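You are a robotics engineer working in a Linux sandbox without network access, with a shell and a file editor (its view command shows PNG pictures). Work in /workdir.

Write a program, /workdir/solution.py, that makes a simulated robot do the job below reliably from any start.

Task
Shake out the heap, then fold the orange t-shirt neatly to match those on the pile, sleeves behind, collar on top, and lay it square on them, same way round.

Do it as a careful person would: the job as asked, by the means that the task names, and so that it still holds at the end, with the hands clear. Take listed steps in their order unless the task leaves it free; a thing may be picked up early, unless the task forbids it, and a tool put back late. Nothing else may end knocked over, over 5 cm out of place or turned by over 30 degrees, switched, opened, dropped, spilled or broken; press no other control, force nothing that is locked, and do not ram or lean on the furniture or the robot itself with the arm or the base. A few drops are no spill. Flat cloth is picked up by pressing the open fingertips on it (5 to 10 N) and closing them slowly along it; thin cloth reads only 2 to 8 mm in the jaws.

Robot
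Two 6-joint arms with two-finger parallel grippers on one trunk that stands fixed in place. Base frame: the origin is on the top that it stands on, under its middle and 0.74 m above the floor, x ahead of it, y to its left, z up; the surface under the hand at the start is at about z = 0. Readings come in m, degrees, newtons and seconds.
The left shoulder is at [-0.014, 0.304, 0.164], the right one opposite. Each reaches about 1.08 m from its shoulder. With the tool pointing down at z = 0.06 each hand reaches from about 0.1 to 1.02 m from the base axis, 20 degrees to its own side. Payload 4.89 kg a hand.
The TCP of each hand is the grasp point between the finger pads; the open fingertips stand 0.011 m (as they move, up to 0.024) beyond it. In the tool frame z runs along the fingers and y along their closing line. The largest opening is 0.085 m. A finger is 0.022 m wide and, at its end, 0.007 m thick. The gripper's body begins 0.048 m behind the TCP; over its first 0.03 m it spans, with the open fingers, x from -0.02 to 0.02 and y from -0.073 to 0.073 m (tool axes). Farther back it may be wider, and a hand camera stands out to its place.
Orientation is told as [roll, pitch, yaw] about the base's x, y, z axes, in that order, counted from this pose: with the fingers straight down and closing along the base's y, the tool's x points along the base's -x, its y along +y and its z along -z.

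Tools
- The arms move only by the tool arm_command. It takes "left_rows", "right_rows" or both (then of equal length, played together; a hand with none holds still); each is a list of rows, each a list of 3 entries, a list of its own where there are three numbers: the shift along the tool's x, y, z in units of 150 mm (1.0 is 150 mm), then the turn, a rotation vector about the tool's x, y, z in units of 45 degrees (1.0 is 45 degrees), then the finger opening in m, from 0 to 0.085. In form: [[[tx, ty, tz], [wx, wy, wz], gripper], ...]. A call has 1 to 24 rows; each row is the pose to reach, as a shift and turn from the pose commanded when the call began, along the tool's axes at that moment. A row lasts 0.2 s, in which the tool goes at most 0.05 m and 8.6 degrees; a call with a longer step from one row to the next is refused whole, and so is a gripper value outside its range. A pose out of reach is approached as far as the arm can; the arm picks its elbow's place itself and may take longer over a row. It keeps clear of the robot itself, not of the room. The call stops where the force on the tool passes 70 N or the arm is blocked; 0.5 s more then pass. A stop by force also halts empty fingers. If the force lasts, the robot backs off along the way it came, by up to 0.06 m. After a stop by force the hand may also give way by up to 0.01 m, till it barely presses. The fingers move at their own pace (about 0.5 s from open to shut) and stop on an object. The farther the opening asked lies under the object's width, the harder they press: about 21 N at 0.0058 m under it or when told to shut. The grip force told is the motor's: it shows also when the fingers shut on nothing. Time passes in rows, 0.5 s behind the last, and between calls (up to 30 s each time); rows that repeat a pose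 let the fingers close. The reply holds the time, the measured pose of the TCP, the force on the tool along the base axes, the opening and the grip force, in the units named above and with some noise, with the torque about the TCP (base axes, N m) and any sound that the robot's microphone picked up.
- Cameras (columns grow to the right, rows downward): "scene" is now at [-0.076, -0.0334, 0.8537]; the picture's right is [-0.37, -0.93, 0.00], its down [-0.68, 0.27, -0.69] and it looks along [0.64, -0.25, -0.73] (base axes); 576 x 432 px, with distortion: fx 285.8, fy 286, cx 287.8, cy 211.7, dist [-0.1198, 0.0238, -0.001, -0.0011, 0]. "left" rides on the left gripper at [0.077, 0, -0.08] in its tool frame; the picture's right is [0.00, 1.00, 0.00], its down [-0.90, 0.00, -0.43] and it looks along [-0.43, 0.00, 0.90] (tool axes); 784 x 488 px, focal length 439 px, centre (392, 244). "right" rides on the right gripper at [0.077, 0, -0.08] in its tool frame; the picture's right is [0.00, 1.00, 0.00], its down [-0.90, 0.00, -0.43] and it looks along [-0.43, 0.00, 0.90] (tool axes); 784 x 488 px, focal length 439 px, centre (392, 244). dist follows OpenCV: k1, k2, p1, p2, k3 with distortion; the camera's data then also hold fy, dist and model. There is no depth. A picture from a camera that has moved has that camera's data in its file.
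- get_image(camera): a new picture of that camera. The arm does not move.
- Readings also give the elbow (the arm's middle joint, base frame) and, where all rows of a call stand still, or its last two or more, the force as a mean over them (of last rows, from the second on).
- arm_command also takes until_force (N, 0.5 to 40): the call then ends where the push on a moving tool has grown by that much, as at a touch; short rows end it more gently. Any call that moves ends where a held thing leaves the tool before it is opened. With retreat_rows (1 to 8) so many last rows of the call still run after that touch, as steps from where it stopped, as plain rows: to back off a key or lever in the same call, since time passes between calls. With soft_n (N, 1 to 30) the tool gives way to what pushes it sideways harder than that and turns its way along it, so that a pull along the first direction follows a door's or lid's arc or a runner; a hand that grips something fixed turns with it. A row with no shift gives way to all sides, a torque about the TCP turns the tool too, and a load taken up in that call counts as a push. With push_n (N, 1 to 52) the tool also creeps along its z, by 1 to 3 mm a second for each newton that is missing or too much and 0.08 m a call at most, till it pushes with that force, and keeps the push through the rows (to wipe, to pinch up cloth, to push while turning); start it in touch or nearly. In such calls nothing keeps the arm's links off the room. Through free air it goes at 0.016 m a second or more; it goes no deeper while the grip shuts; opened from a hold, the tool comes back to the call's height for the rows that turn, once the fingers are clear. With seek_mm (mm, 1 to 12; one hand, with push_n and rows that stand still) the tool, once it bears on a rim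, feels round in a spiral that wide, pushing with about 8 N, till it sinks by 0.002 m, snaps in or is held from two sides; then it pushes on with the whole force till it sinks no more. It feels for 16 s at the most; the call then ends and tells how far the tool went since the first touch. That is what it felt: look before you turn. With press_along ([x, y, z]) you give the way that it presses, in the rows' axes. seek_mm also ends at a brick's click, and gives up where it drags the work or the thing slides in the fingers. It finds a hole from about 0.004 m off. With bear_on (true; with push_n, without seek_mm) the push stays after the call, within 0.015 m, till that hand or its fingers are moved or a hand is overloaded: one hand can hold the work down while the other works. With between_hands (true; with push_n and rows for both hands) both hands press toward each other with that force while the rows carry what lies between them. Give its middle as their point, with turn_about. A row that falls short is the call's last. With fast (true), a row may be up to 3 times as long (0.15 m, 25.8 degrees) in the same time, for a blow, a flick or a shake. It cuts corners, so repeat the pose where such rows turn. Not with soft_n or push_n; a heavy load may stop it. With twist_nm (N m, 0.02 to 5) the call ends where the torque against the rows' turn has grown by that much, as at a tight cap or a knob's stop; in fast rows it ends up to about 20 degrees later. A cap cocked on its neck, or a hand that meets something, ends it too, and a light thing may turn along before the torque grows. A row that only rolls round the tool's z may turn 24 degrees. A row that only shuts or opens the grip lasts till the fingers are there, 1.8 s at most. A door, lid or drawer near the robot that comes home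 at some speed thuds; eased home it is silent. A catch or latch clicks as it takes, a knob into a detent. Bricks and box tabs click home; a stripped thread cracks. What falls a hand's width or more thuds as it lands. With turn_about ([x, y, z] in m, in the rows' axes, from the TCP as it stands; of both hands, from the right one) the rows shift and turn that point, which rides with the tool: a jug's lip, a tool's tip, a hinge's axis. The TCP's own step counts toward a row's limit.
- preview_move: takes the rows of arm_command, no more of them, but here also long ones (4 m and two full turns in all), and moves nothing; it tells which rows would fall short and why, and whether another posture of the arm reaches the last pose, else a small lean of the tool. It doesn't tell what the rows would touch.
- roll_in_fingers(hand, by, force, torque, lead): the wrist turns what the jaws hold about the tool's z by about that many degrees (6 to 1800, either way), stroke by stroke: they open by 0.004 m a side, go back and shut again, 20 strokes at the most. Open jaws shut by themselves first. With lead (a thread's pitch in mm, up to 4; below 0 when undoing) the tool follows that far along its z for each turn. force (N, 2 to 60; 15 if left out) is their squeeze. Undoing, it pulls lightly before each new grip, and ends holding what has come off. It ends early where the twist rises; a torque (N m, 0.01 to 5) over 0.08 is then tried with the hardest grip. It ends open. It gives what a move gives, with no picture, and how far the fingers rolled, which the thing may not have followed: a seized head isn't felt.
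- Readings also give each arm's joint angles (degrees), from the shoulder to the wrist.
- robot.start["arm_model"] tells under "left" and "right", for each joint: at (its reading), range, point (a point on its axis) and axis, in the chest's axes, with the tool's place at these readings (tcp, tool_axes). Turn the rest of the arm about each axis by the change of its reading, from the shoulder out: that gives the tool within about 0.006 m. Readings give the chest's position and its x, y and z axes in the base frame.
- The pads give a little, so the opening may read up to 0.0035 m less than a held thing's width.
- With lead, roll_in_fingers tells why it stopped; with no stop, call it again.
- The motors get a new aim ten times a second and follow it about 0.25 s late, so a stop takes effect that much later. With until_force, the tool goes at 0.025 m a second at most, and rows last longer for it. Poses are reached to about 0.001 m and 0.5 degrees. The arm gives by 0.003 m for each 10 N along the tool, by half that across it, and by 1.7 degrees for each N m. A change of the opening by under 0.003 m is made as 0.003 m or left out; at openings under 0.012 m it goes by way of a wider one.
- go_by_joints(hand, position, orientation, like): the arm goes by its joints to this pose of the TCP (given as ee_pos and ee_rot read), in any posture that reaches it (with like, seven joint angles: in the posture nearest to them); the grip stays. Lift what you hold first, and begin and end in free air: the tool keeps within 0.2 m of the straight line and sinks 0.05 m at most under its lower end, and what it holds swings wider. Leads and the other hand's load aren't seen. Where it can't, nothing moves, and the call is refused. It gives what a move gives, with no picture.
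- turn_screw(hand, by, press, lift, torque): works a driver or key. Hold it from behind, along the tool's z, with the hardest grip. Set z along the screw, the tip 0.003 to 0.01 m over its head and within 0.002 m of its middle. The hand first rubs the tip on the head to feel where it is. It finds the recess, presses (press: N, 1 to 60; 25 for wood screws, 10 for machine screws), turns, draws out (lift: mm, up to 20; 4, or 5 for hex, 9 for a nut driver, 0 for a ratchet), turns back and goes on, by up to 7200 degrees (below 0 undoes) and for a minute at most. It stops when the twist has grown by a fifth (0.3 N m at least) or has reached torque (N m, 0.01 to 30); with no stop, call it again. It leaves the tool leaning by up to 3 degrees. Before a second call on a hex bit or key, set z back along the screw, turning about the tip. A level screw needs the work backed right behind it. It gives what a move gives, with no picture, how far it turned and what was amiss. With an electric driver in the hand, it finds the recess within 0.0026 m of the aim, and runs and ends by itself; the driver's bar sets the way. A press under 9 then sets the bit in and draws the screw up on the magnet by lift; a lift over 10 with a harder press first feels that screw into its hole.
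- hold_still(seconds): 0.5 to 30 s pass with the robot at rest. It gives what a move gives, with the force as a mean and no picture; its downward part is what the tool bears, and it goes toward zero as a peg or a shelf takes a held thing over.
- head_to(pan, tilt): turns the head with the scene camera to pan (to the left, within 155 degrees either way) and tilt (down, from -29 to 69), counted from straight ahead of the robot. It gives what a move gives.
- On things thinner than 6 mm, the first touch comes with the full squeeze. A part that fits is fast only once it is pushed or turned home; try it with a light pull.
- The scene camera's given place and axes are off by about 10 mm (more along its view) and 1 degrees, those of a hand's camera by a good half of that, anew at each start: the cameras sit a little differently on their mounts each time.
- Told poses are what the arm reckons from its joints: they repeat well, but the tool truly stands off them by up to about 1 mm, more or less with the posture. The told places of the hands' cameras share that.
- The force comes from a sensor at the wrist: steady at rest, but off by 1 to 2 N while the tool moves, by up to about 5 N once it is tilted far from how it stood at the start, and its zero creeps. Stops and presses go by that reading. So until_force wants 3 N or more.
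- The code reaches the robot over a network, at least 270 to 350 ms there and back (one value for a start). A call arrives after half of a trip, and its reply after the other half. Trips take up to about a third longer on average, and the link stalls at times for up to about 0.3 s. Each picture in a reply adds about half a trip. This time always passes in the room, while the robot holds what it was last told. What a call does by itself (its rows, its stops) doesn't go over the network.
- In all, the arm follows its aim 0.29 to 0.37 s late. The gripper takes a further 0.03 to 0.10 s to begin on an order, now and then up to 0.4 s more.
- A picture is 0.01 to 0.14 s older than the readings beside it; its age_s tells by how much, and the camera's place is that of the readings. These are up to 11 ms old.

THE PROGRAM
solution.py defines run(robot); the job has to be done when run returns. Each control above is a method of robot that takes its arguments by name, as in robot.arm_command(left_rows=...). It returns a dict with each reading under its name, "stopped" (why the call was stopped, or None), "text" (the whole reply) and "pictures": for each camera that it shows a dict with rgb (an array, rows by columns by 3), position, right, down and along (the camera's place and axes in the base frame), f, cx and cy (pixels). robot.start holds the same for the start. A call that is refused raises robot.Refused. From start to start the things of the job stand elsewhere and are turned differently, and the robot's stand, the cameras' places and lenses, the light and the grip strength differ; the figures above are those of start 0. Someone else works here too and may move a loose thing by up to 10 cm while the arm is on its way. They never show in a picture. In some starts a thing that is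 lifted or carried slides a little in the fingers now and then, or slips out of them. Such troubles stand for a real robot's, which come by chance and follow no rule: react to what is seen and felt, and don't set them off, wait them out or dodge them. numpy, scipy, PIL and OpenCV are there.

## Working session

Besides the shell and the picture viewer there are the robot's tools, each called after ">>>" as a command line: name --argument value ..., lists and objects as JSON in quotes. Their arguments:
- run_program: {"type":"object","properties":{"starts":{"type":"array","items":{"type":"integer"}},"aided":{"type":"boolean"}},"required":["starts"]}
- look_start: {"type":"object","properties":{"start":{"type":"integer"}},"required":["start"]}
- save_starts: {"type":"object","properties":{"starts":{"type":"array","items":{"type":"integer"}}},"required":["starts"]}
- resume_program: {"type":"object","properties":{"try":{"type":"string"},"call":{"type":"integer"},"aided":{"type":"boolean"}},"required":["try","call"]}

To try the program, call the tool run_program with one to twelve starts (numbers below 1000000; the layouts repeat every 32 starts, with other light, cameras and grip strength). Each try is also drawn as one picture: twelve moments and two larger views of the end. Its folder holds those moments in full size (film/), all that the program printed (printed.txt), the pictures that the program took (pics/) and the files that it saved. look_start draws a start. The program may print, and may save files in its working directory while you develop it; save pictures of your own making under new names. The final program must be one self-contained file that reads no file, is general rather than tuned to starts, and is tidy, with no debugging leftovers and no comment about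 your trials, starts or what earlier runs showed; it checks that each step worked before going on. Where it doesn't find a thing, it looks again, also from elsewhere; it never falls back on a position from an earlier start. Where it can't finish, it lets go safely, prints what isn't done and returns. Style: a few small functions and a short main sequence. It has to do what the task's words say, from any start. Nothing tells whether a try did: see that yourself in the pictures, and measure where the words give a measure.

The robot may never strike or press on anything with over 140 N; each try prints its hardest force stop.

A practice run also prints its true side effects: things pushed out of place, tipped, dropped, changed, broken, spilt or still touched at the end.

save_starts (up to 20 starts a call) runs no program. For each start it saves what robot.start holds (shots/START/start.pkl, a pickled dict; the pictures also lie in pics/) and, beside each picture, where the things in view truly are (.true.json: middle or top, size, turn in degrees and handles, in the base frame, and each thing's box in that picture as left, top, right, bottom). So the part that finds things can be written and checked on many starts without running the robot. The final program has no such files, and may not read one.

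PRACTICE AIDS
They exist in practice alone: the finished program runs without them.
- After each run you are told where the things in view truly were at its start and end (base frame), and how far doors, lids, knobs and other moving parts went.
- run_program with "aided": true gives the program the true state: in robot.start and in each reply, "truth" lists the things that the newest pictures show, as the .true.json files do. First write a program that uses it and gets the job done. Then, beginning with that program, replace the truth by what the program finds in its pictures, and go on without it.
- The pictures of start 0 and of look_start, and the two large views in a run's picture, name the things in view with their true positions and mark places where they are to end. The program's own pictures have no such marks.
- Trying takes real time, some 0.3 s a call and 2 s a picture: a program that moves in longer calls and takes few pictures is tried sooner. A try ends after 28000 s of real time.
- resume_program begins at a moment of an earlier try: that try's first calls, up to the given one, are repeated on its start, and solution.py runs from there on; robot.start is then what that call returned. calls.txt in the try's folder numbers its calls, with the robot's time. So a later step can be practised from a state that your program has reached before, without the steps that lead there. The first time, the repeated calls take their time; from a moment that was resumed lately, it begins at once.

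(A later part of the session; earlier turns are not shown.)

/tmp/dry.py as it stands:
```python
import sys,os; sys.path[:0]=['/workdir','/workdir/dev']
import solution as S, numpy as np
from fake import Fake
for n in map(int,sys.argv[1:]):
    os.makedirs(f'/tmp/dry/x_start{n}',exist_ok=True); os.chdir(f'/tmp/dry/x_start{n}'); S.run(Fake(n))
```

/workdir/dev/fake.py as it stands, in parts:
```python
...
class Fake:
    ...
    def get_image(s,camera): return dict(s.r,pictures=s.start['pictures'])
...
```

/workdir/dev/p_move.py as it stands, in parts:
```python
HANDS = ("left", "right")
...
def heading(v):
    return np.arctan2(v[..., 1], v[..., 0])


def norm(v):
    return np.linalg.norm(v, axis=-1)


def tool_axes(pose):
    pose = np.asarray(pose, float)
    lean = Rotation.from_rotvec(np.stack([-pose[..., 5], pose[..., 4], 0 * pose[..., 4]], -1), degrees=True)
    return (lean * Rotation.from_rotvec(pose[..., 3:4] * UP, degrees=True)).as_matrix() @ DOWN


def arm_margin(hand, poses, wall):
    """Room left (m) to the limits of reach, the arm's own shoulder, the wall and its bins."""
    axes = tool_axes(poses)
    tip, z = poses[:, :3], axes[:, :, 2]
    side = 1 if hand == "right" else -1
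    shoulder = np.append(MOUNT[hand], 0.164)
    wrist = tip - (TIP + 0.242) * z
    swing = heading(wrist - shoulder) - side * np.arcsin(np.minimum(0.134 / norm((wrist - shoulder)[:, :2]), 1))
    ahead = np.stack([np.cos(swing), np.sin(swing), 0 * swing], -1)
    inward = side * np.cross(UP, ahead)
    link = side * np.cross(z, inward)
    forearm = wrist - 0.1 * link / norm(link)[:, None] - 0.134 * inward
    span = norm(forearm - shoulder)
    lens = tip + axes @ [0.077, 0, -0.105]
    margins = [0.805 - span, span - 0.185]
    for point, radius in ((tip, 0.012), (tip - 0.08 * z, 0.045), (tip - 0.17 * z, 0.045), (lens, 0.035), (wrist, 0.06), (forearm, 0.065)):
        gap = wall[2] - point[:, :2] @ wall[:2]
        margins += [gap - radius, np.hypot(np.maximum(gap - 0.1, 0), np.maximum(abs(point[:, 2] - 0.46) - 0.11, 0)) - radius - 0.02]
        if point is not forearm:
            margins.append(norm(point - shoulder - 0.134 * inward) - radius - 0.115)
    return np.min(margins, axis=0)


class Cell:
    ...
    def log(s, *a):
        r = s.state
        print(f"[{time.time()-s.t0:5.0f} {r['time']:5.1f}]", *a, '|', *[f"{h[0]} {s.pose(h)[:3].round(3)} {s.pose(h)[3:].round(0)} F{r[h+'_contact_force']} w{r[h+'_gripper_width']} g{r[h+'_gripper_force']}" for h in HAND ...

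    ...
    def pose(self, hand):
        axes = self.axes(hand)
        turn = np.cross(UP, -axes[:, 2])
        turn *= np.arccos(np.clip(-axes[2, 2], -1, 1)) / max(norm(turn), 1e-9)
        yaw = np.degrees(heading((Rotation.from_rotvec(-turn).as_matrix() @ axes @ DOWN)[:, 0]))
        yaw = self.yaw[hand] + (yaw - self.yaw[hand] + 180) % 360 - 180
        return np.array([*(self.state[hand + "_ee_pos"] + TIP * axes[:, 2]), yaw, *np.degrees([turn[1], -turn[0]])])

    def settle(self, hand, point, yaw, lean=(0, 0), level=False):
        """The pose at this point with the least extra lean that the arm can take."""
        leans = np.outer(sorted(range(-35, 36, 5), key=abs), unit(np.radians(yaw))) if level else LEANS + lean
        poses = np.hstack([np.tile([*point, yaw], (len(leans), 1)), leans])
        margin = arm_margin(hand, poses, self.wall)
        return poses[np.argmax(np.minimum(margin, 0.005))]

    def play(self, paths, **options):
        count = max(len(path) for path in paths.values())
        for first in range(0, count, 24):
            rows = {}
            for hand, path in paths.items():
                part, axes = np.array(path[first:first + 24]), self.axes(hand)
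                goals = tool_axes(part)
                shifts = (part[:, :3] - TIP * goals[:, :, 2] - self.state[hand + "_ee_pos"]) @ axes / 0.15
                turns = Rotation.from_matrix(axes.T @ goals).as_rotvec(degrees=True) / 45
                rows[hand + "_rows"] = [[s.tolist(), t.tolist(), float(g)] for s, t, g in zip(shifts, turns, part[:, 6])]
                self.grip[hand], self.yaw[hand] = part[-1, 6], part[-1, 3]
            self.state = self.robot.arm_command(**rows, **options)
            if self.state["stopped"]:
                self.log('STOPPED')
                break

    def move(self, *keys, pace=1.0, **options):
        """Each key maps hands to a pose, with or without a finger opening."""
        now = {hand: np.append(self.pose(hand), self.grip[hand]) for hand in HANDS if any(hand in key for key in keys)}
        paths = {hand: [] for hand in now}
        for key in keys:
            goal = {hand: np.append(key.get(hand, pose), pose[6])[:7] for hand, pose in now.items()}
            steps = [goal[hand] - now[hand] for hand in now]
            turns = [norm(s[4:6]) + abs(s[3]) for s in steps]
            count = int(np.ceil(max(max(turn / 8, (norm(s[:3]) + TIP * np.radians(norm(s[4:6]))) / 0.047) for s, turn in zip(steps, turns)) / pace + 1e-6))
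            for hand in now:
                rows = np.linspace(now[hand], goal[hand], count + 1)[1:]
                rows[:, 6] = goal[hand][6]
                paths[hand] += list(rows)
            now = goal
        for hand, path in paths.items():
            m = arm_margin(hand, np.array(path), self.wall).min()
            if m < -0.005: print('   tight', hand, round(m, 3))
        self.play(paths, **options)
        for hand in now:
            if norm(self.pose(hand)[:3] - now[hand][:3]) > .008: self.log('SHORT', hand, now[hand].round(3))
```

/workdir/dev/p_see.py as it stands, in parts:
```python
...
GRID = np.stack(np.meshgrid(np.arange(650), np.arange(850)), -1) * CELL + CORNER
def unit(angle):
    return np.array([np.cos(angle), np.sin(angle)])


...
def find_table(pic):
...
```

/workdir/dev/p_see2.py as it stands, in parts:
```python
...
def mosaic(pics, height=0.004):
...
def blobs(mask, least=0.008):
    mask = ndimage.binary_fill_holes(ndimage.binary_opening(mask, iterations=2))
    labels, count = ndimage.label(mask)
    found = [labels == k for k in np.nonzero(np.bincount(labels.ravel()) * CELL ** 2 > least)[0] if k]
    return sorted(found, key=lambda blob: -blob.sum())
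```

```bash
cd /workdir; python3 - <<'E'
s=open('dev/p_move.py').read()
s=s.replace("""    margins = [0.805 - span, span - 0.185]
""","""    margins = [0.805 - span, span - 0.185, 0.003 * (165 - abs(poses[:, 3] - np.degrees(swing)))]
""")
s=s.replace("""gap - radius, np.hypot(np.maximum(gap - 0.1, 0), np.maximum(abs(point[:, 2] - 0.46) - 0.11, 0)) - radius - 0.02]""",
"""gap - radius, np.hypot(np.maximum(gap - 0.1, 0), np.maximum(abs(point[:, 2] - 0.46) - 0.1, 0)) - radius - 0.01]""")
s=s.replace("""    def play(self""","""    def route(self, keys):
        \"\"\"Fills in the way between the keys with poses that the arms can take.\"\"\"
        now = {hand: np.append(self.pose(hand), self.grip[hand]) for hand in HANDS if any(hand in key for key in keys)}
        way = []
        for key in keys:
            goal = {hand: np.append(key.get(hand, pose), pose[6])[:7] for hand, pose in now.items()}
            count = int(max(norm(goal[hand][:3] - now[hand][:3]) for hand in now) / 0.14) + 1
            for share in np.arange(1, count) / count:
                mids = {hand: now[hand] + share * (goal[hand] - now[hand]) for hand in now}
                way.append({hand: np.append(self.settle(hand, mid[:3], mid[3], mid[4:6]), goal[hand][6]) for hand, mid in mids.items()})
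            way.append(goal)
            now = goal
        return way

    def play(self""")
s=s.replace("""        paths = {hand: [] for hand in now}
        for key in keys:""","""        paths = {hand: [] for hand in now}
        for key in (keys if pace > 1 else self.route(keys)):""")
open('dev/p_move.py','w').write(s)
E
cat > dev/e3.py <<'E'


import os
from PIL import Image
def startno(): return int(os.getcwd().split('start')[-1].split('_')[0])
def P3(p, z): return np.array([p[0], p[1], z])
def uv(c, u, v): return (c.hi - [v, u]) @ c.tax
def view(c, tag):
    mid = uv(c, .4, .3)
    keys = {'left': np.append(c.settle('left', P3(mid + [0, .14], .47), 90, (0, 10)), .085), 'right': np.append(c.settle('right', P3(mid - [0, .1], .47), -90, (0, -10)), .085)}
    c.move(keys)
    rs = [c.robot.get_image(camera=h) for h in HANDS]
    pics = [r['pictures'][h] for r, h in zip(rs, HANDS)]
    cloth, rgb = mosaic(pics)
    c.n = getattr(c, 'n', 0) + 1
    t = c.robot.get_image(camera='scene').get('truth')
    c.t = [x for x in t if x['name'] == 'orange t-shirt'][0]
    c.pile = [x for x in t if 'folded' in x['name']] or getattr(c, 'pile', [])
    Image.fromarray(np.ascontiguousarray(np.swapaxes(rgb, 0, 1)[::-1, ::-1])).save(f'top{c.n:02d}_{tag}.png')
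    c.log('view', tag); print('   ', {k: c.t[k] for k in ('own_corners', 'neck', 'top_z', 'lies_open')})
    found = blobs(cloth)
    return min(found, key=lambda b: norm(GRID[b].mean(0) - c.t['centre'][:2]))
def pick_yaw(closing, near=-30):
    y = np.degrees(heading(closing)) - 90
    return near + (y - near + 90) % 180 - 90
def pinch(c, grips, w=.04, mode='push', thick=.003, hover=.05):
    P = {h: c.settle(h, P3(g[0], thick), g[1], level=True) if len(g) < 3 else np.array([*g[0], thick, g[1], *g[2]]) for h, g in grips.items()}
    c.move({h: [*c.settle(h, P[h][:3] + [0, 0, hover + .08], P[h][3], P[h][4:6]), w] for h in P}, {h: c.settle(h, P[h][:3] + [0, 0, hover], P[h][3], P[h][4:6]) for h in P})
    for h in P: P[h][2] += .011 * np.sin(np.radians(norm(P[h][4:6])))
    if mode == 'push':
        c.move({h: P[h] for h in P}); c.log('down')
        c.play({h: [[*c.pose(h), w], [*c.pose(h), 0]] for h in P}, push_n=7)
    else:
        for h in P: P[h][2] -= .0045
        c.move({h: P[h] for h in P}); c.log('down')
        c.move({h: [*P[h] + [0, 0, .001, 0, 0, 0], 0] for h in P})
    c.log('pinched')
def carry(c, *steps, **kw):
    c.move(*[{h: c.settle(h, *a) for h, a in s.items()} for s in steps], **kw)
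def release(c, hands, w=.03):
    P = {h: c.pose(h) for h in hands}
    c.move({h: [*P[h], w] for h in P}, *[{h: c.settle(h, P[h][:3] - tool_axes(P[h])[:, 2] * .04 + [0, 0, z], P[h][3], P[h][4:6]) for h in P} for z in (0, .07)]); c.log('released')
def frame(t):
    q = np.array(t['own_corners'])[:, :2]; hem = (q[0] + q[1]) / 2; up = np.array(t['neck'])[:2] - hem; up /= norm(up)
    return hem, up, np.array([up[1], -up[0]])
def snap(c, *cams):
    for k in cams: c.robot.get_image(camera=k)
F = .1075
def pile_frame(c):
    pc, pa = (np.array(c.pile[0]['centre'][:2]), np.radians(c.pile[0]['yaw'] - 90)) if c.pile else (uv(c, .76, .17), heading(c.tax[0]))
    pup = unit(pa); pout = np.array([pup[1], -pup[0]])
    return pa, pup, pout, lambda a, b: pc + pout * a + pup * b
def finish(c, pat):
    view(c, 'end')
    c.move({'right': c.home['right'] + [0, 0, 0, -45, 0, 0], 'left': c.settle('left', P3(pat(0, 0) - [.0, 0], .3), 0)}); snap(c, 'left')
    print('pile', c.pile)

def under(c, v):
    mode = ['push', 'pos', 'push'][v]; w = [.04, .04, .03][v]; back = [0, 30, 30][v]; H = [.2, .2, .42][v]
    view(c, 'start')
    hem, up, rt = frame(c.t)
    gl, gr = hem + rt * F + up * .463, hem + rt * F + up * .014
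    y0 = pick_yaw(rt, -45)
    pinch(c, {'left': (gl, y0), 'right': (gr, y0)}, w, mode)
    snap(c, 'left', 'right')
    span = .455; U, V = -c.tax[1], -c.tax[0]
    def line(mid, ang, z, lean=(0, 0)):
        d = unit(ang) * span / 2; yaw = y0 + np.degrees(ang - heading(up))
        return {'left': (P3(mid + d, z), yaw, lean), 'right': (P3(mid - d, z), yaw, lean)}
    a0, a1 = heading(up), heading(U)
    if H < .3: carry(c, line((gl + gr) / 2 - rt * .02 + up * .01, a0, .08), line(uv(c, .34, .36), a1, H))
    else: carry(c, line((gl + gr) / 2 - rt * .06 + up * .04, a0, .15), line(uv(c, .42, .4), a1, H), line(uv(c, .42, .48), a1, H))
    c.log('hang'); snap(c, 'scene')
    carry(c, line(uv(c, .36, .33), a1, .19), line(uv(c, .36, .15), a1, .07, -V * back), line(uv(c, .36, .07), a1, .014, -V * back)); c.log('laid')
    release(c, HANDS); view(c, 'under1')
    up, rt = U, -V
    q = np.array(c.t['own_corners'])[:, :2]; hc = q[np.argmax(q[:2] @ V)]; nk = np.array(c.t['neck'][:2])
    up = unit(heading(nk - hc) + np.arctan2(.182, .484)); rt = np.array([up[1], -up[0]]); hem = hc + rt * .182
    at = lambda a, b: hem + rt * a + up * b
    y0 = pick_yaw(rt, -45); B = {'left': .463, 'right': .014}
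    pinch(c, {h: (at(-F, B[h]), y0) for h in B}, w, mode)
    keys = lambda path: [{h: (P3(at(a, B[h]), z), y0, -rt * back * s) for h in B} for a, z, s in path]
    carry(c, *keys([(-F + .015, .07, 0), (-F + .07, .15, 0), (-F + .17, .195, 0)])); c.log('hang'); snap(c, 'scene')
    carry(c, *keys([(-F + .18, .17, 0), (-F + .09, .08, 1), (-F - .005, .014, 1)])); c.log('laid')
    release(c, HANDS); blob = view(c, 'under2')
    ab = (GRID[blob] - hem) @ np.array([rt, up]).T
    lo, hi = np.percentile(ab[abs(ab[:, 1] - .24) < .03], [1, 99], axis=0); print('strip', lo, hi)
    pa, pup, pout, pat = pile_frame(c)
    A = {'left': hi[0] - .016, 'right': lo[0] + .016}; S = {'left': 1, 'right': -1}
    y0 = pick_yaw(rt, -45); dy = np.degrees(pa + np.pi - heading(up))
    pinch(c, {h: (at(A[h], .24), y0) for h in A}, .04, mode, thick=.006)
    half = (A['left'] - A['right']) / 2
    def bar(mid, ang, z, lean=0):
        e = unit(ang); r = np.array([e[1], -e[0]])
        return {h: (P3(mid + r * half * S[h], z), y0 + np.degrees(ang - heading(up)), r * S[h] * 12 - e * lean) for h in A}
    m = at((lo[0] + hi[0]) / 2, .24); a0 = heading(up); a1 = pa + np.pi
    carry(c, bar(m, a0, .3), bar(m * .5 + pat(0, -.13) * .5, (a0 + a1) / 2, .31), bar(pat(0, -.14), a1, .31)); c.log('over pile'); snap(c, 'scene')
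    carry(c, bar(pat(0, -.08), a1, .25, 10), bar(pat(0, .05), a1, .12, 30), bar(pat(0, .118), a1, .06, 35)); c.log('placed')
    release(c, HANDS); finish(c, pat)

def flat(c, v):
    mode = ['push', 'pos', 'pos'][v]; w = [.04, .05, .03][v]; back = [0, 40, 20][v]
    view(c, 'start')
    hem, up, rt = frame(c.t)
    gl, gr = hem + rt * F + up * .463, hem + rt * F + up * .014
    y0 = pick_yaw(rt, -45)
    pinch(c, {'left': (gl, y0), 'right': (gr, y0)}, w, mode)
    snap(c, 'left', 'right')
    span = .455
    U, V = -c.tax[1], -c.tax[0]
    def line(mid, ang, z, lean=(0, 0)):
        d = unit(ang) * span / 2; yaw = y0 + np.degrees(ang - heading(up))
        return {'left': (P3(mid + d, z), yaw, lean), 'right': (P3(mid - d, z), yaw, lean)}
    a0, a1 = heading(up), heading(-V)
    carry(c, line((gl + gr) / 2 - rt * .08 + up * .06, a0, .15), line(uv(c, .42, .36), a0, .42), line(uv(c, .35, .32), (a0 + a1) / 2, .42), line(uv(c, .21, .28), a1, .42)); c.log('hang')
    snap(c, 'scene')
    carry(c, line(uv(c, .3, .28), a1, .34), line(uv(c, .56, .28), a1, .08, U * back), line(uv(c, .63, .28), a1, .014, U * back)); c.log('laid')
    release(c, HANDS); view(c, 'flip')
    q = np.array(c.t['own_corners'])[:, :2]
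    k = np.argmin(q[:2] @ U); hc = q[k]; st = q[2 + np.argmin(q[2:] @ U)]
    d = st - hc
    ang = heading(d) + np.arctan2(.093, .387); up = unit(ang); out = np.array([up[1], -up[0]])
    hem = hc - out * .182
    at = lambda a, b: hem + out * a + up * b
    y0 = pick_yaw(out, 45)
    G = {'left': (.255, .368), 'right': (.167, .016)}
    pinch(c, {h: (at(*G[h]), y0) for h in G}, w, mode)
    keys = []
    for s in np.radians([30, 60, 90, 120, 150, 180]):
        keys.append({h: (P3(at(F - .005 + (a - F + .005) * np.cos(s), b), .014 + .85 * (a - F) * np.sin(s)), y0, -out * back * max(0, s / np.pi * 2 - 1)) for h, (a, b) in G.items()})
    carry(c, *keys); c.log('folded')
    release(c, HANDS); view(c, 'side')
    y0 = np.degrees(heading(up))
    Y = {'left': y0 - 90, 'right': y0 + 90}; A = {'left': -.085, 'right': .085}; L = {h: out * np.sign(A[h]) * 12 for h in A}
    pinch(c, {h: (at(A[h], .462), Y[h], L[h]) for h in HANDS}, w, mode, thick=.005)
    keys = []
    for b, z, s in [(.43, .07, 0), (.36, .15, 0), (.25, .2, .3), (.14, .14, .7), (.07, .06, 1), (.03, .02, 1)]:
        keys.append({h: (P3(at(A[h], b), z), Y[h], L[h] - up * back * s) for h in HANDS})
    carry(c, *keys); c.log('cross')
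    release(c, HANDS); blob = view(c, 'cross')
    ab = (GRID[blob] - hem) @ np.array([out, up]).T
    ab = ab[(abs(ab[:, 0]) < .14) & (abs(ab[:, 1] - .12) < .2)]
    lo, hi = np.percentile(ab, [1, 99], axis=0); print('packet', lo, hi)
    pa, pup, pout, pat = pile_frame(c); dy = np.degrees(pa - ang)
    am = (lo[0] + hi[0]) / 2
    end = -1 if v == 1 else 1
    bg = hi[1] - .018 if end == 1 else lo[1] + .025
    pinch(c, {h: (at(am + A[h], bg), Y[h], L[h]) for h in A}, max(w, .05), 'push', thick=.012)
    H = .17 if v == 2 else .31
    carry(c, {h: (P3(at(am + A[h], bg - end * .06), .13), Y[h], L[h]) for h in A}, {h: (P3(at(am + A[h], bg - end * H / 2), H), Y[h], L[h]) for h in A}, {h: (P3(pat(A[h], -end * .14), H), Y[h] + dy, L[h]) for h in A}); c.log('over pile')
    snap(c, 'scene')
    carry(c, *[{h: (P3(pat(A[h], end * b), min(z, H)), Y[h] + dy, L[h] + pup * end * 40 * s) for h in A} for b, z, s in [(-.08, .25, .2), (.05, .12, .8), (.105, .06, 1)]]); c.log('placed')
    release(c, A, .04); finish(c, pat)

def shake(c, hands):
    P = {h: c.pose(h) for h in hands}
    c.move(*[{h: P[h] - [0, 0, dz, 0, 0, 0] for h in P} for dz in (.12, 0, .12, 0, 0)], pace=2.9, fast=True); c.log('shaken')
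def extreme(blob, d, inset=.018):
    pts = GRID[blob]; s = pts @ d
    tip = pts[s > s.max() - .004].mean(0)
    near = pts[norm(pts - tip) < .05].mean(0)
    inward = (near - tip) / norm(near - tip)
    return tip + inward * inset, inward
def heap(c, n):
    blob = view(c, 'start')
    A, B = uv(c, .62, .42), uv(c, .12, .1); d = (B - A) / norm(B - A)
    for k in range(2):
        p, inward = extreme(blob, -d)
        y = pick_yaw(np.array([inward[1], -inward[0]]), -15)
        c.move({'left': [.35, .3, .35, 0, 0, 0]})
        pinch(c, {'right': (p, y)}, .04, 'pos', thick=.005, hover=.12)
        carry(c, {'right': (P3(p * .6 + A * .4, .3), y)}, {'right': (P3(A, .67), y)}); c.log('up')
        if n in (6, 12, 19): shake(c, ['right'])
        print('   ', c.robot.get_image(camera='scene')['truth'][0])
        carry(c, {'right': (P3(A + d * .05, .57), y)}, {'right': (P3(B, .015), y)}); c.log('laid')
        release(c, ['right']); blob = view(c, f'rope{k}')
    (pl, il), (pr, ir) = extreme(blob, -d), extreme(blob, d)
    Y = {h: pick_yaw(np.array([d[1], -d[0]]), -45) for h in HANDS}
    pinch(c, {'left': (pl, Y['left']), 'right': (pr, Y['right'])}, .04, 'pos', thick=.004)
    span = min(norm(pl - pr), .56); a0 = heading(pl - pr); print('span', norm(pl - pr))
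    def line(mid, ang, z):
        e = unit(ang) * span / 2
        return {'left': (P3(mid + e, z), Y['left'] + np.degrees(ang - a0)), 'right': (P3(mid - e, z), Y['right'] + np.degrees(ang - a0))}
    a1 = heading(-c.tax[1])
    carry(c, line(uv(c, .42, .33), (a0 + a1) / 2, .25), line(uv(c, .47, .45), a1, .44)); c.log('hang')
    for i in range(4):
        pull = (np.array(c.state['right_contact_force']) - c.state['left_contact_force'])[:2] @ unit(a1) / 2
        print('   span', round(span, 3), 'pull', round(pull, 2))
        if pull > 1.5: break
        span += .025; carry(c, line(uv(c, .47, .45), a1, .44))
    shake(c, HANDS); print('   ', c.robot.get_image(camera='scene')['truth'][0])
    carry(c, line(uv(c, .38, .05), a1, .015)); c.log('laid')
    release(c, HANDS); view(c, 'diag')

def run(robot):
    np.set_printoptions(suppress=True)
    c = Cell(robot); n = startno()
    c.tax, c.lo, c.hi, _ = find_table(robot.start['pictures']['scene'])
    c.wall = np.array([*c.tax[1], c.hi[1]]); c.home = {h: c.pose(h) for h in HANDS}
    mid = uv(c, .42, .3)
    for yl, yr, z in [(0, 0, .3), (-90, -135, .36)]:
        c.move({'left': c.settle('left', P3(mid + [-.05, .17], z), yl), 'right': c.settle('right', P3(mid - [0, .12], z), yr)}); snap(c, 'left', 'right')
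    if n in (4, 7, 8): flat(c, (4, 7, 8).index(n))
    elif n in (10, 11, 23): under(c, (10, 11, 23).index(n))
    else: heap(c, n)
    for i in range(25): print('.')
E
(echo "import time"; cat dev/p_see.py dev/p_see2.py dev/p_move.py dev/e3.py) > solution.py; for n in 4 10 23 12; do python3 /tmp/dry.py $n 2>&1 | grep -v "^\.$\|own_c\|'name'" | sed 's/F\[[^]]*\] w[0-9.]* g[0-9.]*//g' | cut -c1-130 | head -32; echo; done
```

```text
[    0  11.8] view start | l [ 0.447 -0.027  0.47 ] [90. -0. 10.]  r [ 0.447 -0.267  0.47 ] [-90.   0. -10.]  
[    0  18.2] down | l [ 0.408 -0.076  0.003] [-45.  -0.  -0.]  r [ 0.727 -0.392  0.005] [-45.  -7.   7.]  
[    0  19.4] pinched | l [ 0.408 -0.076  0.003] [-45.  -0.  -0.]  r [ 0.727 -0.392  0.005] [-45.  -7.   7.]  
[    0  27.4] hang | l [ 0.756 -0.127  0.42 ] [-135.  -20.   20.]  r [ 0.435 -0.448  0.42 ] [-135.   -0.   -0.]  
[    0  31.4] laid | l [0.459 0.17  0.014] [-135.   -0.   -0.]  r [ 0.138 -0.151  0.014] [-135.   20.  -10.]  
[    0  33.0] released | l [0.459 0.17  0.124] [-135.   -0.   -0.]  r [ 0.151 -0.158  0.121] [-135.   20.  -10.]  
[    1  41.0] view flip | l [ 0.447 -0.027  0.47 ] [90. -0. 10.]  r [ 0.447 -0.267  0.47 ] [-90.   0. -10.]  
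[    1  46.4] down | l [ 0.205 -0.426  0.003] [-18.  -0.  -0.]  r [ 0.513 -0.617  0.006] [-18. -14.   5.]  
[    1  47.6] pinched | l [ 0.205 -0.426  0.003] [-18.  -0.  -0.]  r [ 0.513 -0.617  0.006] [-18. -14.   5.]  
   tight left -0.047
   tight right -0.036
[    1  51.4] folded | l [ 0.112 -0.716  0.014] [-18.  -0.  60.]  r [ 0.474 -0.74   0.014] [-18. -20.  15.]  
   tight left -0.047
   tight right -0.036
[    1  53.0] released | l [ 0.112 -0.682  0.104] [-18.   0.  65.]  r [ 0.46 -0.73  0.12] [-18. -30.  20.]  
   tight right -0.009
[    1  58.6] view side | l [ 0.447 -0.027  0.47 ] [90. -0. 10.]  r [ 0.447 -0.267  0.47 ] [-90.   0. -10.]  
   tight left -0.049
   tight right -0.114
   tight left -0.292
   tight right -1.018
[    1  76.8] down | l [ 0.011 -0.721  0.007] [ 72.  -4. -11.]  r [ 0.063 -0.559  0.007] [252.   4.  11.]  
[    1  78.0] pinched | l [ 0.011 -0.721  0.007] [ 72.  -4. -11.]  r [ 0.063 -0.559  0.007] [252.   4.  11.]  
   tight left -0.255
   tight right -1.063
[    1  85.6] cross | l [ 0.423 -0.853  0.02 ] [ 72. -19.  59.]  r [ 0.475 -0.691  0.02 ] [252.  29.  81.]  
   tight left -0.234
   tight right -0.315
[    1  87.4] released | l [ 0.412 -0.82   0.109] [ 72. -19.  64.]  r [ 0.488 -0.654  0.093] [252.  19.  86.]  
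   tight left -0.177
   tight right -0.279
[    1 101.6] view cross | l [ 0.447 -0.027  0.47 ] [90.  0. 10.]  r [ 0.447 -0.267  0.47 ] [-90.   0. -10.]  

[    0  12.4] view start | l [ 0.436 -0.018  0.47 ] [90. -0. 10.]  r [ 0.436 -0.258  0.47 ] [-90.   0. -10.]  
[    0  18.8] down | l [ 0.384 -0.091  0.003] [-45.  -0.  -0.]  r [ 0.702 -0.408  0.006] [-45. -11.  11.]  
[    0  20.0] pinched | l [ 0.384 -0.091  0.003] [-45.  -0.  -0.]  r [ 0.702 -0.408  0.006] [-45. -11.  11.]  
[    0  22.0] hang | l [ 0.275 -0.082  0.2  ] [-45.  -0.  -0.]  r [ 0.597 -0.404  0.2  ] [-45. -15.  10.]  
[    0  24.8] laid | l [0.466 0.137 0.014] [-45.  -0.  -0.]  r [ 0.788 -0.185  0.014] [-45.  -5.  -0.]  
[    0  26.6] released | l [0.466 0.137 0.124] [-45.  -0.  -0.]  r [ 0.784 -0.185  0.124] [-45. -20.  15.]  
[    1  31.4] view under1 | l [ 0.436 -0.018  0.47 ] [90. -0. 10.]  r [ 0.436 -0.258  0.47 ] [-90.   0. -10.]  
[    1  37.8] down | l [ 0.233 -0.243  0.003] [-45.  -0.  -0.]  r [ 0.551 -0.56   0.006] [-45. -11.  11.]  
[    1  39.0] pinched | l [ 0.233 -0.243  0.003] [-45.  -0.  -0.]  r [ 0.551 -0.56   0.006] [-45. -11.  11.]  
[    1  41.4] hang | l [ 0.353 -0.123  0.195] [-45.  -0.  -0.]  r [ 0.671 -0.44   0.195] [-45. -30.  30.]  
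[    1  43.8] laid | l [ 0.229 -0.247  0.014] [-45.  -0.  -0.]  r [ 0.547 -0.564  0.014] [-45. -10.  10.]  
[    1  45.6] released | l [ 0.229 -0.247  0.124] [-45.  -0.  -0.]  r [ 0.54  -0.557  0.123] [-45. -25.  20.]  
[    1  50.4] view under2 | l [ 0.436 -0.018  0.47 ] [90. -0. 10.]  r [ 0.436 -0.258  0.47 ] [-90.   0. -10.]  
strip [-0.17669553  0.21109926] [0.16839534 0.26917292]
[    1  57.0] down | l [ 0.574 -0.217  0.006] [-45.  -0.  -0.]  r [ 0.353 -0.438  0.006] [-45.  -0.  -0.]  
[    1  58.2] pinched | l [ 0.574 -0.217  0.006] [-45.  -0.  -0.]  r [ 0.353 -0.438  0.006] [-45.  -0.  -0.]  
[    1  65.2] over pile | l [0.075 0.207 0.31 ] [39. -8.  9.]  r [ 0.272 -0.037  0.31 ] [39.  8. -9.]  
   tight left -0.009
[    1  68.4] placed | l [0.275 0.369 0.06 ] [39. 30. 31.]  r [0.472 0.126 0.06 ] [39. 35. 13.]  
[    1  70.0] released | l [0.294 0.389 0.159] [39. 30. 31.]  r [0.495 0.134 0.162] [39. 35. 13.]  
[    1  75.6] view end | l [ 0.436 -0.018  0.47 ] [90.  0. 10.]  r [ 0.436 -0.258  0.47 ] [-90.   0. -10.]  
   tight right -0.015

[    0  11.8] view start | l [ 0.454 -0.034  0.47 ] [90. -0. 10.]  r [ 0.454 -0.274  0.47 ] [-90.   0. -10.]  
[    0  18.4] down | l [ 0.392 -0.096  0.003] [-45.  -0.  -0.]  r [ 0.708 -0.414  0.004] [-45.  -4.   4.]  
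[    0  19.6] pinched | l [ 0.392 -0.096  0.003] [-45.  -0.  -0.]  r [ 0.708 -0.414  0.004] [-45.  -4.   4.]  
[    0  23.6] hang | l [ 0.152 -0.127  0.42 ] [-45.  -0.  -0.]  r [ 0.473 -0.448  0.42 ] [-45.  -0.  -0.]  
[    0  28.0] laid | l [0.484 0.121 0.014] [-45.  21.  21.]  r [ 0.806 -0.201  0.014] [-45.  11.  26.]  
[    0  29.8] released | l [0.498 0.135 0.119] [-45.  21.  21.]  r [ 0.813 -0.183  0.119] [-45.  -4.  36.]  
[    1  34.6] view under1 | l [ 0.454 -0.034  0.47 ] [90. -0. 10.]  r [ 0.454 -0.274  0.47 ] [-90.  -0. -10.]  
[    1  41.2] down | l [ 0.24  -0.248  0.003] [-45.  -0.  -0.]  r [ 0.556 -0.567  0.004] [-45.  -4.   4.]  
[    1  42.4] pinched | l [ 0.24  -0.248  0.003] [-45.  -0.  -0.]  r [ 0.556 -0.567  0.004] [-45.  -4.   4.]  
[    1  45.0] hang | l [ 0.36  -0.128  0.195] [-45.  -0.  -0.]  r [ 0.677 -0.447  0.195] [-45. -30.  25.]  
   tight right -0.042
[    1  48.0] laid | l [ 0.236 -0.251  0.014] [-45. -21. -21.]  r [ 0.552 -0.57   0.014] [-45. -26. -21.]  
[    1  49.8] released | l [ 0.222 -0.266  0.119] [-45. -21. -21.]  r [ 0.535 -0.584  0.117] [-45. -41. -31.]  
   tight right -0.031
[    1  55.4] view under2 | l [ 0.454 -0.034  0.47 ] [90. -0. 10.]  r [ 0.454 -0.274  0.47 ] [-90.   0. -10.]  
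strip [-0.1799992   0.21055657] [0.17639833 0.26944562]
[    1  62.0] down | l [ 0.587 -0.217  0.006] [-45.  -0.  -0.]  r [ 0.357 -0.446  0.006] [-45.  -0.  -0.]  
[    1  63.2] pinched | l [ 0.587 -0.217  0.006] [-45.  -0.  -0.]  r [ 0.357 -0.446  0.006] [-45.  -0.  -0.]  
[    1  70.2] over pile | l [0.032 0.234 0.31 ] [42. -8.  9.]  r [ 0.249 -0.007  0.31 ] [42.  8. -9.]  
   tight left -0.129
[    1  74.6] placed | l [0.224 0.406 0.06 ] [42. 43. 37.]  r [0.441 0.165 0.06 ] [42. 34. 15.]  
[    1  76.2] released | l [0.249 0.428 0.152] [42. 43. 37.]  r [0.463 0.175 0.162] [42. 29. 15.]  
[    1  82.8] view end | l [ 0.454 -0.034  0.47 ] [90. -0. 10.]  r [ 0.454 -0.274  0.47 ] [-90.   0. -10.]  

[    0  11.4] view start | l [ 0.445 -0.027  0.47 ] [90. -0. 10.]  r [ 0.445 -0.267  0.47 ] [-90.   0. -10.]  
[    0  20.2] down | l [0.35 0.3  0.35] [ 0. -0.  0.]  r [ 0.405 -0.132  0.   ] [-11.  -0.  -0.]  
[    0  21.2] pinched | l [0.35 0.3  0.35] [ 0. -0.  0.]  r [ 0.405 -0.132  0.002] [-11.  -0.  -0.]  
[    0  25.6] up | l [0.35 0.3  0.35] [ 0. -0.  0.]  r [ 0.205 -0.097  0.67 ] [-11.  -5.   0.]  
[    0  27.4] shaken | l [0.35 0.3  0.35] [ 0. -0.  0.]  r [ 0.205 -0.097  0.67 ] [-11.  -5.   0.]  
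   tight right -0.008
[    0  32.4] laid | l [0.35 0.3  0.35] [ 0. -0.  0.]  r [ 0.784 -0.224  0.015] [-11.  -5.   0.]  
[    0  34.2] released | l [0.35 0.3  0.35] [ 0. -0.  0.]  r [ 0.781 -0.224  0.125] [-11. -25.  10.]  
[    1  38.2] view rope0 | l [ 0.445 -0.027  0.47 ] [90.  0. 10.]  r [ 0.445 -0.267  0.47 ] [-90.   0. -10.]  
[    1  47.0] down | l [0.35 0.3  0.35] [ 0. -0.  0.]  r [ 0.405 -0.132  0.   ] [-11.  -0.  -0.]  
[    1  48.0] pinched | l [0.35 0.3  0.35] [ 0. -0.  0.]  r [ 0.405 -0.132  0.002] [-11.  -0.  -0.]  
[    1  52.4] up | l [0.35 0.3  0.35] [ 0. -0.  0.]  r [ 0.205 -0.097  0.67 ] [-11.  -5.   0.]  
[    1  54.2] shaken | l [0.35 0.3  0.35] [ 0. -0.  0.]  r [ 0.205 -0.097  0.67 ] [-11.  -5.   0.]  
   tight right -0.008
[    1  59.2] laid | l [0.35 0.3  0.35] [ 0. -0.  0.]  r [ 0.784 -0.224  0.015] [-11.  -5.   0.]  
[    1  61.0] released | l [0.35 0.3  0.35] [ 0. -0.  0.]  r [ 0.781 -0.224  0.125] [-11. -25.  10.]  
[    1  65.0] view rope1 | l [ 0.445 -0.027  0.47 ] [90.  0. 10.]  r [ 0.445 -0.267  0.47 ] [-90.   0. -10.]  
[    1  70.4] down | l [ 0.405 -0.132 -0.001] [-12.  -0.  -0.]  r [ 0.571 -0.203 -0.001] [-12.  -0.  -0.]  
[    1  71.4] pinched | l [ 0.405 -0.132  0.001] [-12.  -0.  -0.]  r [ 0.571 -0.203  0.001] [-12.  -0.  -0.]  
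span 0.18026867535269064
[    1  74.6] hang | l [ 0.226 -0.16   0.44 ] [-34.  -0.  -0.]  r [ 0.353 -0.288  0.44 ] [-34.  -0.  -0.]  
   span 0.18 pull 0.0
   span 0.205 pull 0.0
   span 0.23 pull 0.0
   span 0.255 pull 0.0
[    1  80.4] shaken | l [ 0.19  -0.125  0.44 ] [-34.  -0.  -0.]  r [ 0.389 -0.323  0.44 ] [-34.  -0.  -0.]  
[    1  84.2] laid | l [0.537 0.094 0.015] [-34.  -0.  -0.]  r [ 0.735 -0.104  0.015] [-34.  -0.  -0.]  
[    1  85.8] released | l [0.537 0.094 0.125] [-34.  -0.  -0.]  r [ 0.735 -0.104  0.125] [-34.  -5.  -0.]  
[    1  90.6] view diag | l [ 0.445 -0.027  0.47 ] [90.  0. 10.]  r [ 0.445 -0.267  0.47 ] [-90.  -0. -10.]  
```

>>> run_program --starts '[4,7,8,10,11,23,6,12,19,13,20,27]' --aided true

```text
start 4: the program ran to its end; ended at 151 s after 60 calls; force stops 0; side effects: none; picture: runs/006_start4/film.png
truly, at the start (base frame, m): orange t-shirt middle [0.477, -0.295, 0.002], its own corners (two of the hem, then the upper outer ends) [[0.533, -0.608, 0.002], [0.789, -0.349, 0.003], [0.58, -0.011, 0.003], [0.193, -0.401, 0.003]], the middle of its top edge [0.318, -0.138, 0.002], 100% lying open
truly, at the end (base frame, m): orange t-shirt middle [0.279, 0.034, 0.036], its own corners (two of the hem, then the upper outer ends) [[0.259, -0.133, 0.01], [0.188, -0.13, 0.007], [0.34, 0.042, 0.049], [0.197, -0.043, 0.018]], the middle of its top edge [0.363, 0.083, 0.019], 26% lying open; folded orange t-shirt middle [0.269, 0.187, 0.031], turned 133.0 degrees; folded orange t-shirt middle [0.264, 0.179, 0.01], turned 131.0 degrees
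] w0.0852 g0.0 
    {'own_corners': [[0.226, -0.249, 0.01], [0.174, -0.194, 0.008], [0.512, -0.001, 0.01], [0.415, 0.08, 0.025]], 'neck': [0.542, 0.099, 0.002], 'top_z': 0.035, 'lies_open': 0.48}
[  902  93.3] down | l [0.449 0.174 0.007] [-46.  -8.   9.] F[1.0, 0.2, 0.0] w0.04 g0.0 r [0.567 0.052 0.008] [134.   8.  -9.] F[0.8, 0.4, 1.0] w0.04 g0.1 
[  953  95.9] pinched | l [0.45  0.172 0.001] [-46.  -9.   8.] F[-1.3, 0.6, 8.0] w0.0 g21.7 r [0.567 0.053 0.003] [134.   8.  -9.] F[0.4, -0.6, 5.5] w0.0019 g27.9 
[ 1035 100.2] cross | l [ 0.139 -0.127  0.019] [-46.  -8.   9.] F[0.8, -0.4, 0.6] w0.0 g21.5 r [ 0.256 -0.248  0.018] [134.   8.  -4.] F[0.9, 0.8, 1.2] w0.0019 g27.9 
[ 1064 102.2] released | l [ 0.133 -0.121  0.128] [-46.  -8.   9.] F[0.8, -0.4, -0.6] w0.03 g0.0 r [ 0.261 -0.25   0.127] [134.   8.  -4.] F[0.2, -0.2, 0.6] w0.03 g0.0 
[ 1082 110.7] view cross | l [ 0.447 -0.027  0.47 ] [90.  0. 10.] F[1.1, -0.3, 0.1] w0.0852 g0.0 r [ 0.447 -0.268  0.469] [-90.  -0. -10.] F[-0.1, 0.0, -0.3] w0.0848 g0.1 
    {'own_corners': [[0.204, -0.256, 0.01], [0.16, -0.197, 0.008], [0.294, -0.195, 0.016], [0.232, -0.066, 0.01]], 'neck': [0.318, -0.217, 0.014], 'top_z': 0.052, 'lies_open': 0.27}
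packet [-0.09120124 -0.005146  ] [0.11279532 0.23386888]
[ 1104 122.5] down | l [ 0.28  -0.006  0.015] [-46.  -8.   9.] F[0.5, -0.4, 0.3] w0.0504 g0.1 r [ 0.398 -0.127  0.015] [134.   8.  -8.] F[0.5, 0.2, 1.7] w0.0499 g0.1 
[ 1152 125.8] pinched | l [ 0.282 -0.008  0.001] [-46.  -8.   9.] F[-3.1, 3.1, 9.7] w0.0 g20.2 r [ 0.398 -0.127  0.012] [134.   8.  -8.] F[0.8, -0.6, 6.5] w0.0016 g27.9 
[ 1203 130.1] over pile | l [0.125 0.14  0.307] [-45.  -9.   9.] F[1.2, -0.1, -0.1] w0.0 g20.5 r [0.245 0.019 0.308] [135.   9.  -9.] F[0.3, -0.3, 0.4] w0.0016 g28.1 
[ 1244 133.6] placed | l [0.297 0.315 0.06 ] [-45.  20.  37.] F[0.8, -0.9, -1.0] w0.0 g20.1 r [0.42  0.194 0.061] [135.  37.  19.] F[0.5, 0.5, 3.9] w0.0016 g27.7 
[ 1261 135.8] released | l [0.31  0.338 0.16 ] [-45.  20.  37.] F[0.6, -0.7, -0.9] w0.04 g0.1 r [0.444 0.206 0.162] [135.  31.   9.] F[0.5, 0.3, 3.0] w0.0396 g0.0 
[ 1276 144.9] view end | l [ 0.447 -0.027  0.469] [90.  0. 10.] F[0.5, 0.3, 0.2] w0.0852 g0.0 r [ 0.446 -0.267  0.47 ] [-90.  -0. -10.] F[0.5, 0.4, -0.3] w0.0848 g0.0 
    {'own_corners': [[0.259, -0.133, 0.01], [0.188, -0.13, 0.007], [0.34, 0.042, 0.049], [0.197, -0.043, 0.018]], 'neck': [0.363, 0.083, 0.019], 'top_z': 0.083, 'lies_open': 0.26}
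pile []
.
.
.
.
.
.
.
.
.
.
.
.
.
.
.
.
.
.
.
.
.
.
.
.
.

start 7: the program ran to its end; ended at 149 s after 60 calls; force stops 0; side effects: none; picture: runs/006_start7/film.png
truly, at the start (base frame, m): orange t-shirt middle [0.463, -0.3, 0.002], its own corners (two of the hem, then the upper outer ends) [[0.52, -0.613, 0.002], [0.776, -0.353, 0.003], [0.566, -0.016, 0.003], [0.18, -0.407, 0.003]], the middle of its top edge [0.304, -0.143, 0.002], 100% lying open; folded orange t-shirt middle [0.265, 0.192, 0.031], turned 134.0 degrees; folded orange t-shirt middle [0.261, 0.185, 0.01], turned 131.0 degrees
truly, at the end (base frame, m): orange t-shirt middle [0.277, -0.088, 0.015], its own corners (two of the hem, then the upper outer ends) [[0.167, -0.196, 0.019], [0.152, -0.187, 0.007], [0.293, -0.136, 0.018], [0.206, -0.009, 0.005]], the middle of its top edge [0.307, -0.161, 0.022], 26% lying open; folded orange t-shirt middle [0.241, 0.207, 0.031], turned 139.0 degrees; folded orange t-shirt middle [0.246, 0.189, 0.01], turned 136.0 degrees
d out of reach, approached as far as the arm can: row 2 (row 2: the arm would meet the robot's body; short by 0.037 m and 0.0 degrees)
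[  945  94.3] SHORT right [  0.271  -0.204   0.191 133.186   1.853 -27.106   0.03 ] | l [ 0.164 -0.055  0.104] [-46. -33. -14.] F[1.3, -1.5, -0.7] w0.03 g0.0 r [ 0.271 -0.204  0.121] [133.   2. -27.] F[-1.0, 0.5, 2.0] w0.0297 g0.1  left hand out of reach, approached as far as the arm can: row 2 (row 2: the arm would meet the robot's body; short by 0.037 m and 0.0 degrees)
[  945  94.3] released | l [ 0.164 -0.055  0.104] [-46. -33. -14.] F[1.3, -1.5, -0.7] w0.03 g0.0 r [ 0.271 -0.204  0.121] [133.   2. -27.] F[-1.0, 0.5, 2.0] w0.0297 g0.1  left hand out of reach, approached as far as the arm can: row 2 (row 2: the arm would meet the robot's body; short by 0.037 m and 0.0 degrees)
[  975 103.0] view cross | l [ 0.41  -0.018  0.47 ] [90.  0. 10.] F[-0.7, -0.1, 0.4] w0.0852 g0.1 r [ 0.41  -0.259  0.471] [-90.  -0. -10.] F[-0.5, 0.0, 0.4] w0.0849 g0.1 
    {'own_corners': [[0.168, -0.197, 0.019], [0.153, -0.188, 0.007], [0.293, -0.136, 0.018], [0.206, -0.009, 0.005]], 'neck': [0.307, -0.161, 0.022], 'top_z': 0.05, 'lies_open': 0.26}
packet [-0.07298756  0.00808506] [0.10233574 0.26410657]
   tight right -0.011
[  997 115.4] down | l [ 0.12  -0.115  0.014] [-46.  -8.   9.] F[0.7, -0.8, 0.8] w0.0504 g0.0 r [ 0.238 -0.239  0.015] [133.   8.  -9.] F[0.2, 0.3, 0.8] w0.0501 g0.0 
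[ 1094 121.7] pinched | l [ 0.122 -0.117  0.002] [-46.  -8.   9.] F[-0.5, 0.2, 6.5] w0.0009 g0.1 r [ 0.236 -0.237  0.002] [133.   8.  -9.] F[-2.0, -0.2, 8.4] w0.0 g0.0 
[ 1117 126.5] over pile | l [0.293 0.346 0.31 ] [-46.  -8.   9.] F[-1.1, -1.0, 1.0] w0.0009 g0.2 r [0.409 0.227 0.309] [134.   8.  -8.] F[-0.5, 0.0, 0.4] w0.0 g0.2 
[ 1124 130.2] placed | l [0.118 0.176 0.059] [-45. -37. -20.] F[1.4, -1.9, 0.0] w0.0009 g0.0 r [0.235 0.056 0.059] [135. -20. -37.] F[-1.9, 0.4, 2.3] w0.0 g0.1 
[ 1126 132.5] released | l [0.095 0.164 0.159] [-45. -37. -19.] F[1.5, -1.4, -0.8] w0.0396 g0.0 r [0.223 0.032 0.159] [135. -20. -37.] F[-1.8, 0.1, 2.1] w0.0399 g0.0 
[ 1142 141.8] view end | l [ 0.41  -0.019  0.47 ] [90. -0. 10.] F[-0.4, -0.6, 0.4] w0.0852 g0.1 r [ 0.41  -0.259  0.47 ] [-90.  -0. -10.] F[-0.6, 0.0, 0.8] w0.0849 g0.1 
    {'own_corners': [[0.167, -0.196, 0.019], [0.152, -0.187, 0.007], [0.293, -0.136, 0.018], [0.206, -0.009, 0.005]], 'neck': [0.307, -0.161, 0.022], 'top_z': 0.05, 'lies_open': 0.26}
pile []
.
.
.
.
.
.
.
.
.
.
.
.
.
.
.
.
.
.
.
.
.
.
.
.
.

start 8: the program ran to its end; ended at 142 s after 60 calls; force stops 0; side effects: none; picture: runs/006_start8/film.png
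truly, at the start (base frame, m): orange t-shirt middle [0.466, -0.299, 0.002], its own corners (two of the hem, then the upper outer ends) [[0.514, -0.613, 0.002], [0.777, -0.361, 0.003], [0.576, -0.018, 0.003], [0.18, -0.398, 0.003]], the middle of its top edge [0.31, -0.138, 0.002], 100% lying open; folded orange t-shirt middle [0.24, 0.186, 0.031], turned 139.0 degrees; folded orange t-shirt middle [0.237, 0.173, 0.01], turned 136.0 degrees
truly, at the end (base frame, m): orange t-shirt middle [0.27, 0.187, 0.054], its own corners (two of the hem, then the upper outer ends) [[0.174, 0.075, 0.054], [0.166, 0.084, 0.045], [0.289, 0.127, 0.068], [0.35, 0.206, 0.051]], the middle of its top edge [0.209, 0.113, 0.054], 28% lying open; folded orange t-shirt middle [0.24, 0.186, 0.031], turned 139.0 degrees; folded orange t-shirt middle [0.237, 0.173, 0.01], turned 136.0 degrees
 hand out of reach, approached as far as the arm can: row 2 (row 2: the arm would meet the robot's body; short by 0.036 m and 0.0 degrees)
[ 1057  92.4] SHORT right [  0.257  -0.243   0.148 135.249   9.291 -15.082   0.03 ] | l [ 0.137 -0.103  0.057] [-45. -23.  -6.] F[0.3, -0.6, -1.1] w0.03 g0.1 r [ 0.257 -0.243  0.078] [135.   9. -15.] F[0.1, -1.2, 0.4] w0.03 g0.1  left hand out of reach, approached as far as the arm can: row 2 (row 2: the arm would meet the robot's body; short by 0.036 m and 0.0 degrees)
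[ 1057  92.4] released | l [ 0.137 -0.103  0.057] [-45. -23.  -6.] F[0.3, -0.6, -1.1] w0.03 g0.1 r [ 0.257 -0.243  0.078] [135.   9. -15.] F[0.1, -1.2, 0.4] w0.03 g0.1  left hand out of reach, approached as far as the arm can: row 2 (row 2: the arm would meet the robot's body; short by 0.036 m and 0.0 degrees)
[ 1074 100.9] view cross | l [ 0.423 -0.02   0.47 ] [90. -0. 10.] F[-0.5, 0.1, -0.1] w0.0853 g0.0 r [ 0.424 -0.26   0.469] [-90.   0. -10.] F[-0.4, -0.5, 0.4] w0.0853 g0.0 
    {'own_corners': [[0.174, -0.215, 0.017], [0.165, -0.201, 0.008], [0.296, -0.18, 0.022], [0.348, -0.092, 0.016]], 'neck': [0.193, -0.195, 0.017], 'top_z': 0.04, 'lies_open': 0.25}
packet [-0.07670675  0.01283995] [0.10025239 0.25062276]
[ 1093 112.9] down | l [0.268 0.009 0.015] [-45.  -9.   8.] F[0.3, -0.1, 0.1] w0.0505 g0.0 r [ 0.389 -0.111  0.015] [135.   9.  -9.] F[0.0, -0.9, 0.9] w0.05 g0.1 
[ 1174 117.1] pinched | l [0.269 0.008 0.007] [-45.  -9.   9.] F[-1.1, 0.7, 6.5] w0.0047 g21.8 r [ 0.387 -0.109  0.006] [135.   9.  -9.] F[0.9, -1.6, 5.9] w0.006 g13.6 
[ 1228 120.5] over pile | l [0.099 0.145 0.168] [-44.  -8.   8.] F[0.1, -0.5, -0.6] w0.0047 g22.4 r [0.219 0.027 0.167] [136.   8.  -8.] F[-0.1, -1.3, 0.5] w0.0055 g21.5 
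   tight left -0.023
[ 1266 123.9] placed | l [0.272 0.319 0.061] [-45.  19.  37.] F[-1.3, -0.4, 0.4] w0.0045 g21.5 r [0.393 0.2   0.061] [136.  37.  20.] F[1.4, -0.8, 2.8] w0.0053 g21.8 
[ 1280 126.2] released | l [0.284 0.343 0.16 ] [-45.  19.  37.] F[-0.9, 0.3, 0.1] w0.0405 g0.2 r [0.416 0.212 0.161] [135.  27.  15.] F[0.8, -0.4, 1.6] w0.04 g0.1 
[ 1292 135.3] view end | l [ 0.423 -0.02   0.47 ] [90.  0. 10.] F[-0.4, 0.4, 0.1] w0.0853 g0.1 r [ 0.424 -0.26   0.47 ] [-90.   0. -10.] F[-0.4, -0.5, -0.2] w0.0853 g0.1 
    {'own_corners': [[0.174, 0.075, 0.054], [0.166, 0.084, 0.045], [0.289, 0.127, 0.068], [0.35, 0.206, 0.051]], 'neck': [0.209, 0.113, 0.054], 'top_z': 0.078, 'lies_open': 0.28}
pile []
.
.
.
.
.
.
.
.
.
.
.
.
.
.
.
.
.
.
.
.
.
.
.
.
.

start 10: the program ran to its end; ended at 109 s after 49 calls; force stops 0; side effects: none; picture: runs/006_start10/film.png
truly, at the start (base frame, m): orange t-shirt middle [0.453, -0.311, 0.002], its own corners (two of the hem, then the upper outer ends) [[0.508, -0.623, 0.002], [0.765, -0.365, 0.003], [0.556, -0.027, 0.003], [0.169, -0.416, 0.003]], the middle of its top edge [0.294, -0.153, 0.002], 100% lying open; folded orange t-shirt middle [0.282, 0.173, 0.031], turned 129.0 degrees
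truly, at the end (base frame, m): orange t-shirt middle [0.296, 0.198, 0.044], its own corners (two of the hem, then the upper outer ends) [[0.344, 0.084, 0.002], [0.154, 0.25, 0.002], [0.179, 0.203, 0.048], [0.287, 0.081, 0.049]], the middle of its top edge [0.203, 0.101, 0.043], 37% lying open; folded orange t-shirt middle [0.282, 0.173, 0.031], turned 129.0 degrees; folded orange t-shirt middle [0.273, 0.169, 0.01], turned 126.0 degrees
.2] down | l [ 0.329 -0.008  0.003] [-45.   0.   0.] F[-0.4, -0.7, 0.0] w0.0396 g0.0 r [ 0.646 -0.324  0.003] [-45.  -0.  -0.] F[-0.9, 0.4, 0.1] w0.0396 g0.1 
[  483  57.4] pinched | l [ 0.33  -0.008  0.002] [-45.  -0.  -0.] F[1.1, 0.1, 7.1] w0.0036 g21.2 r [ 0.646 -0.325  0.002] [-45.  -0.  -0.] F[0.3, -0.8, 8.2] w0.0044 g7.5 
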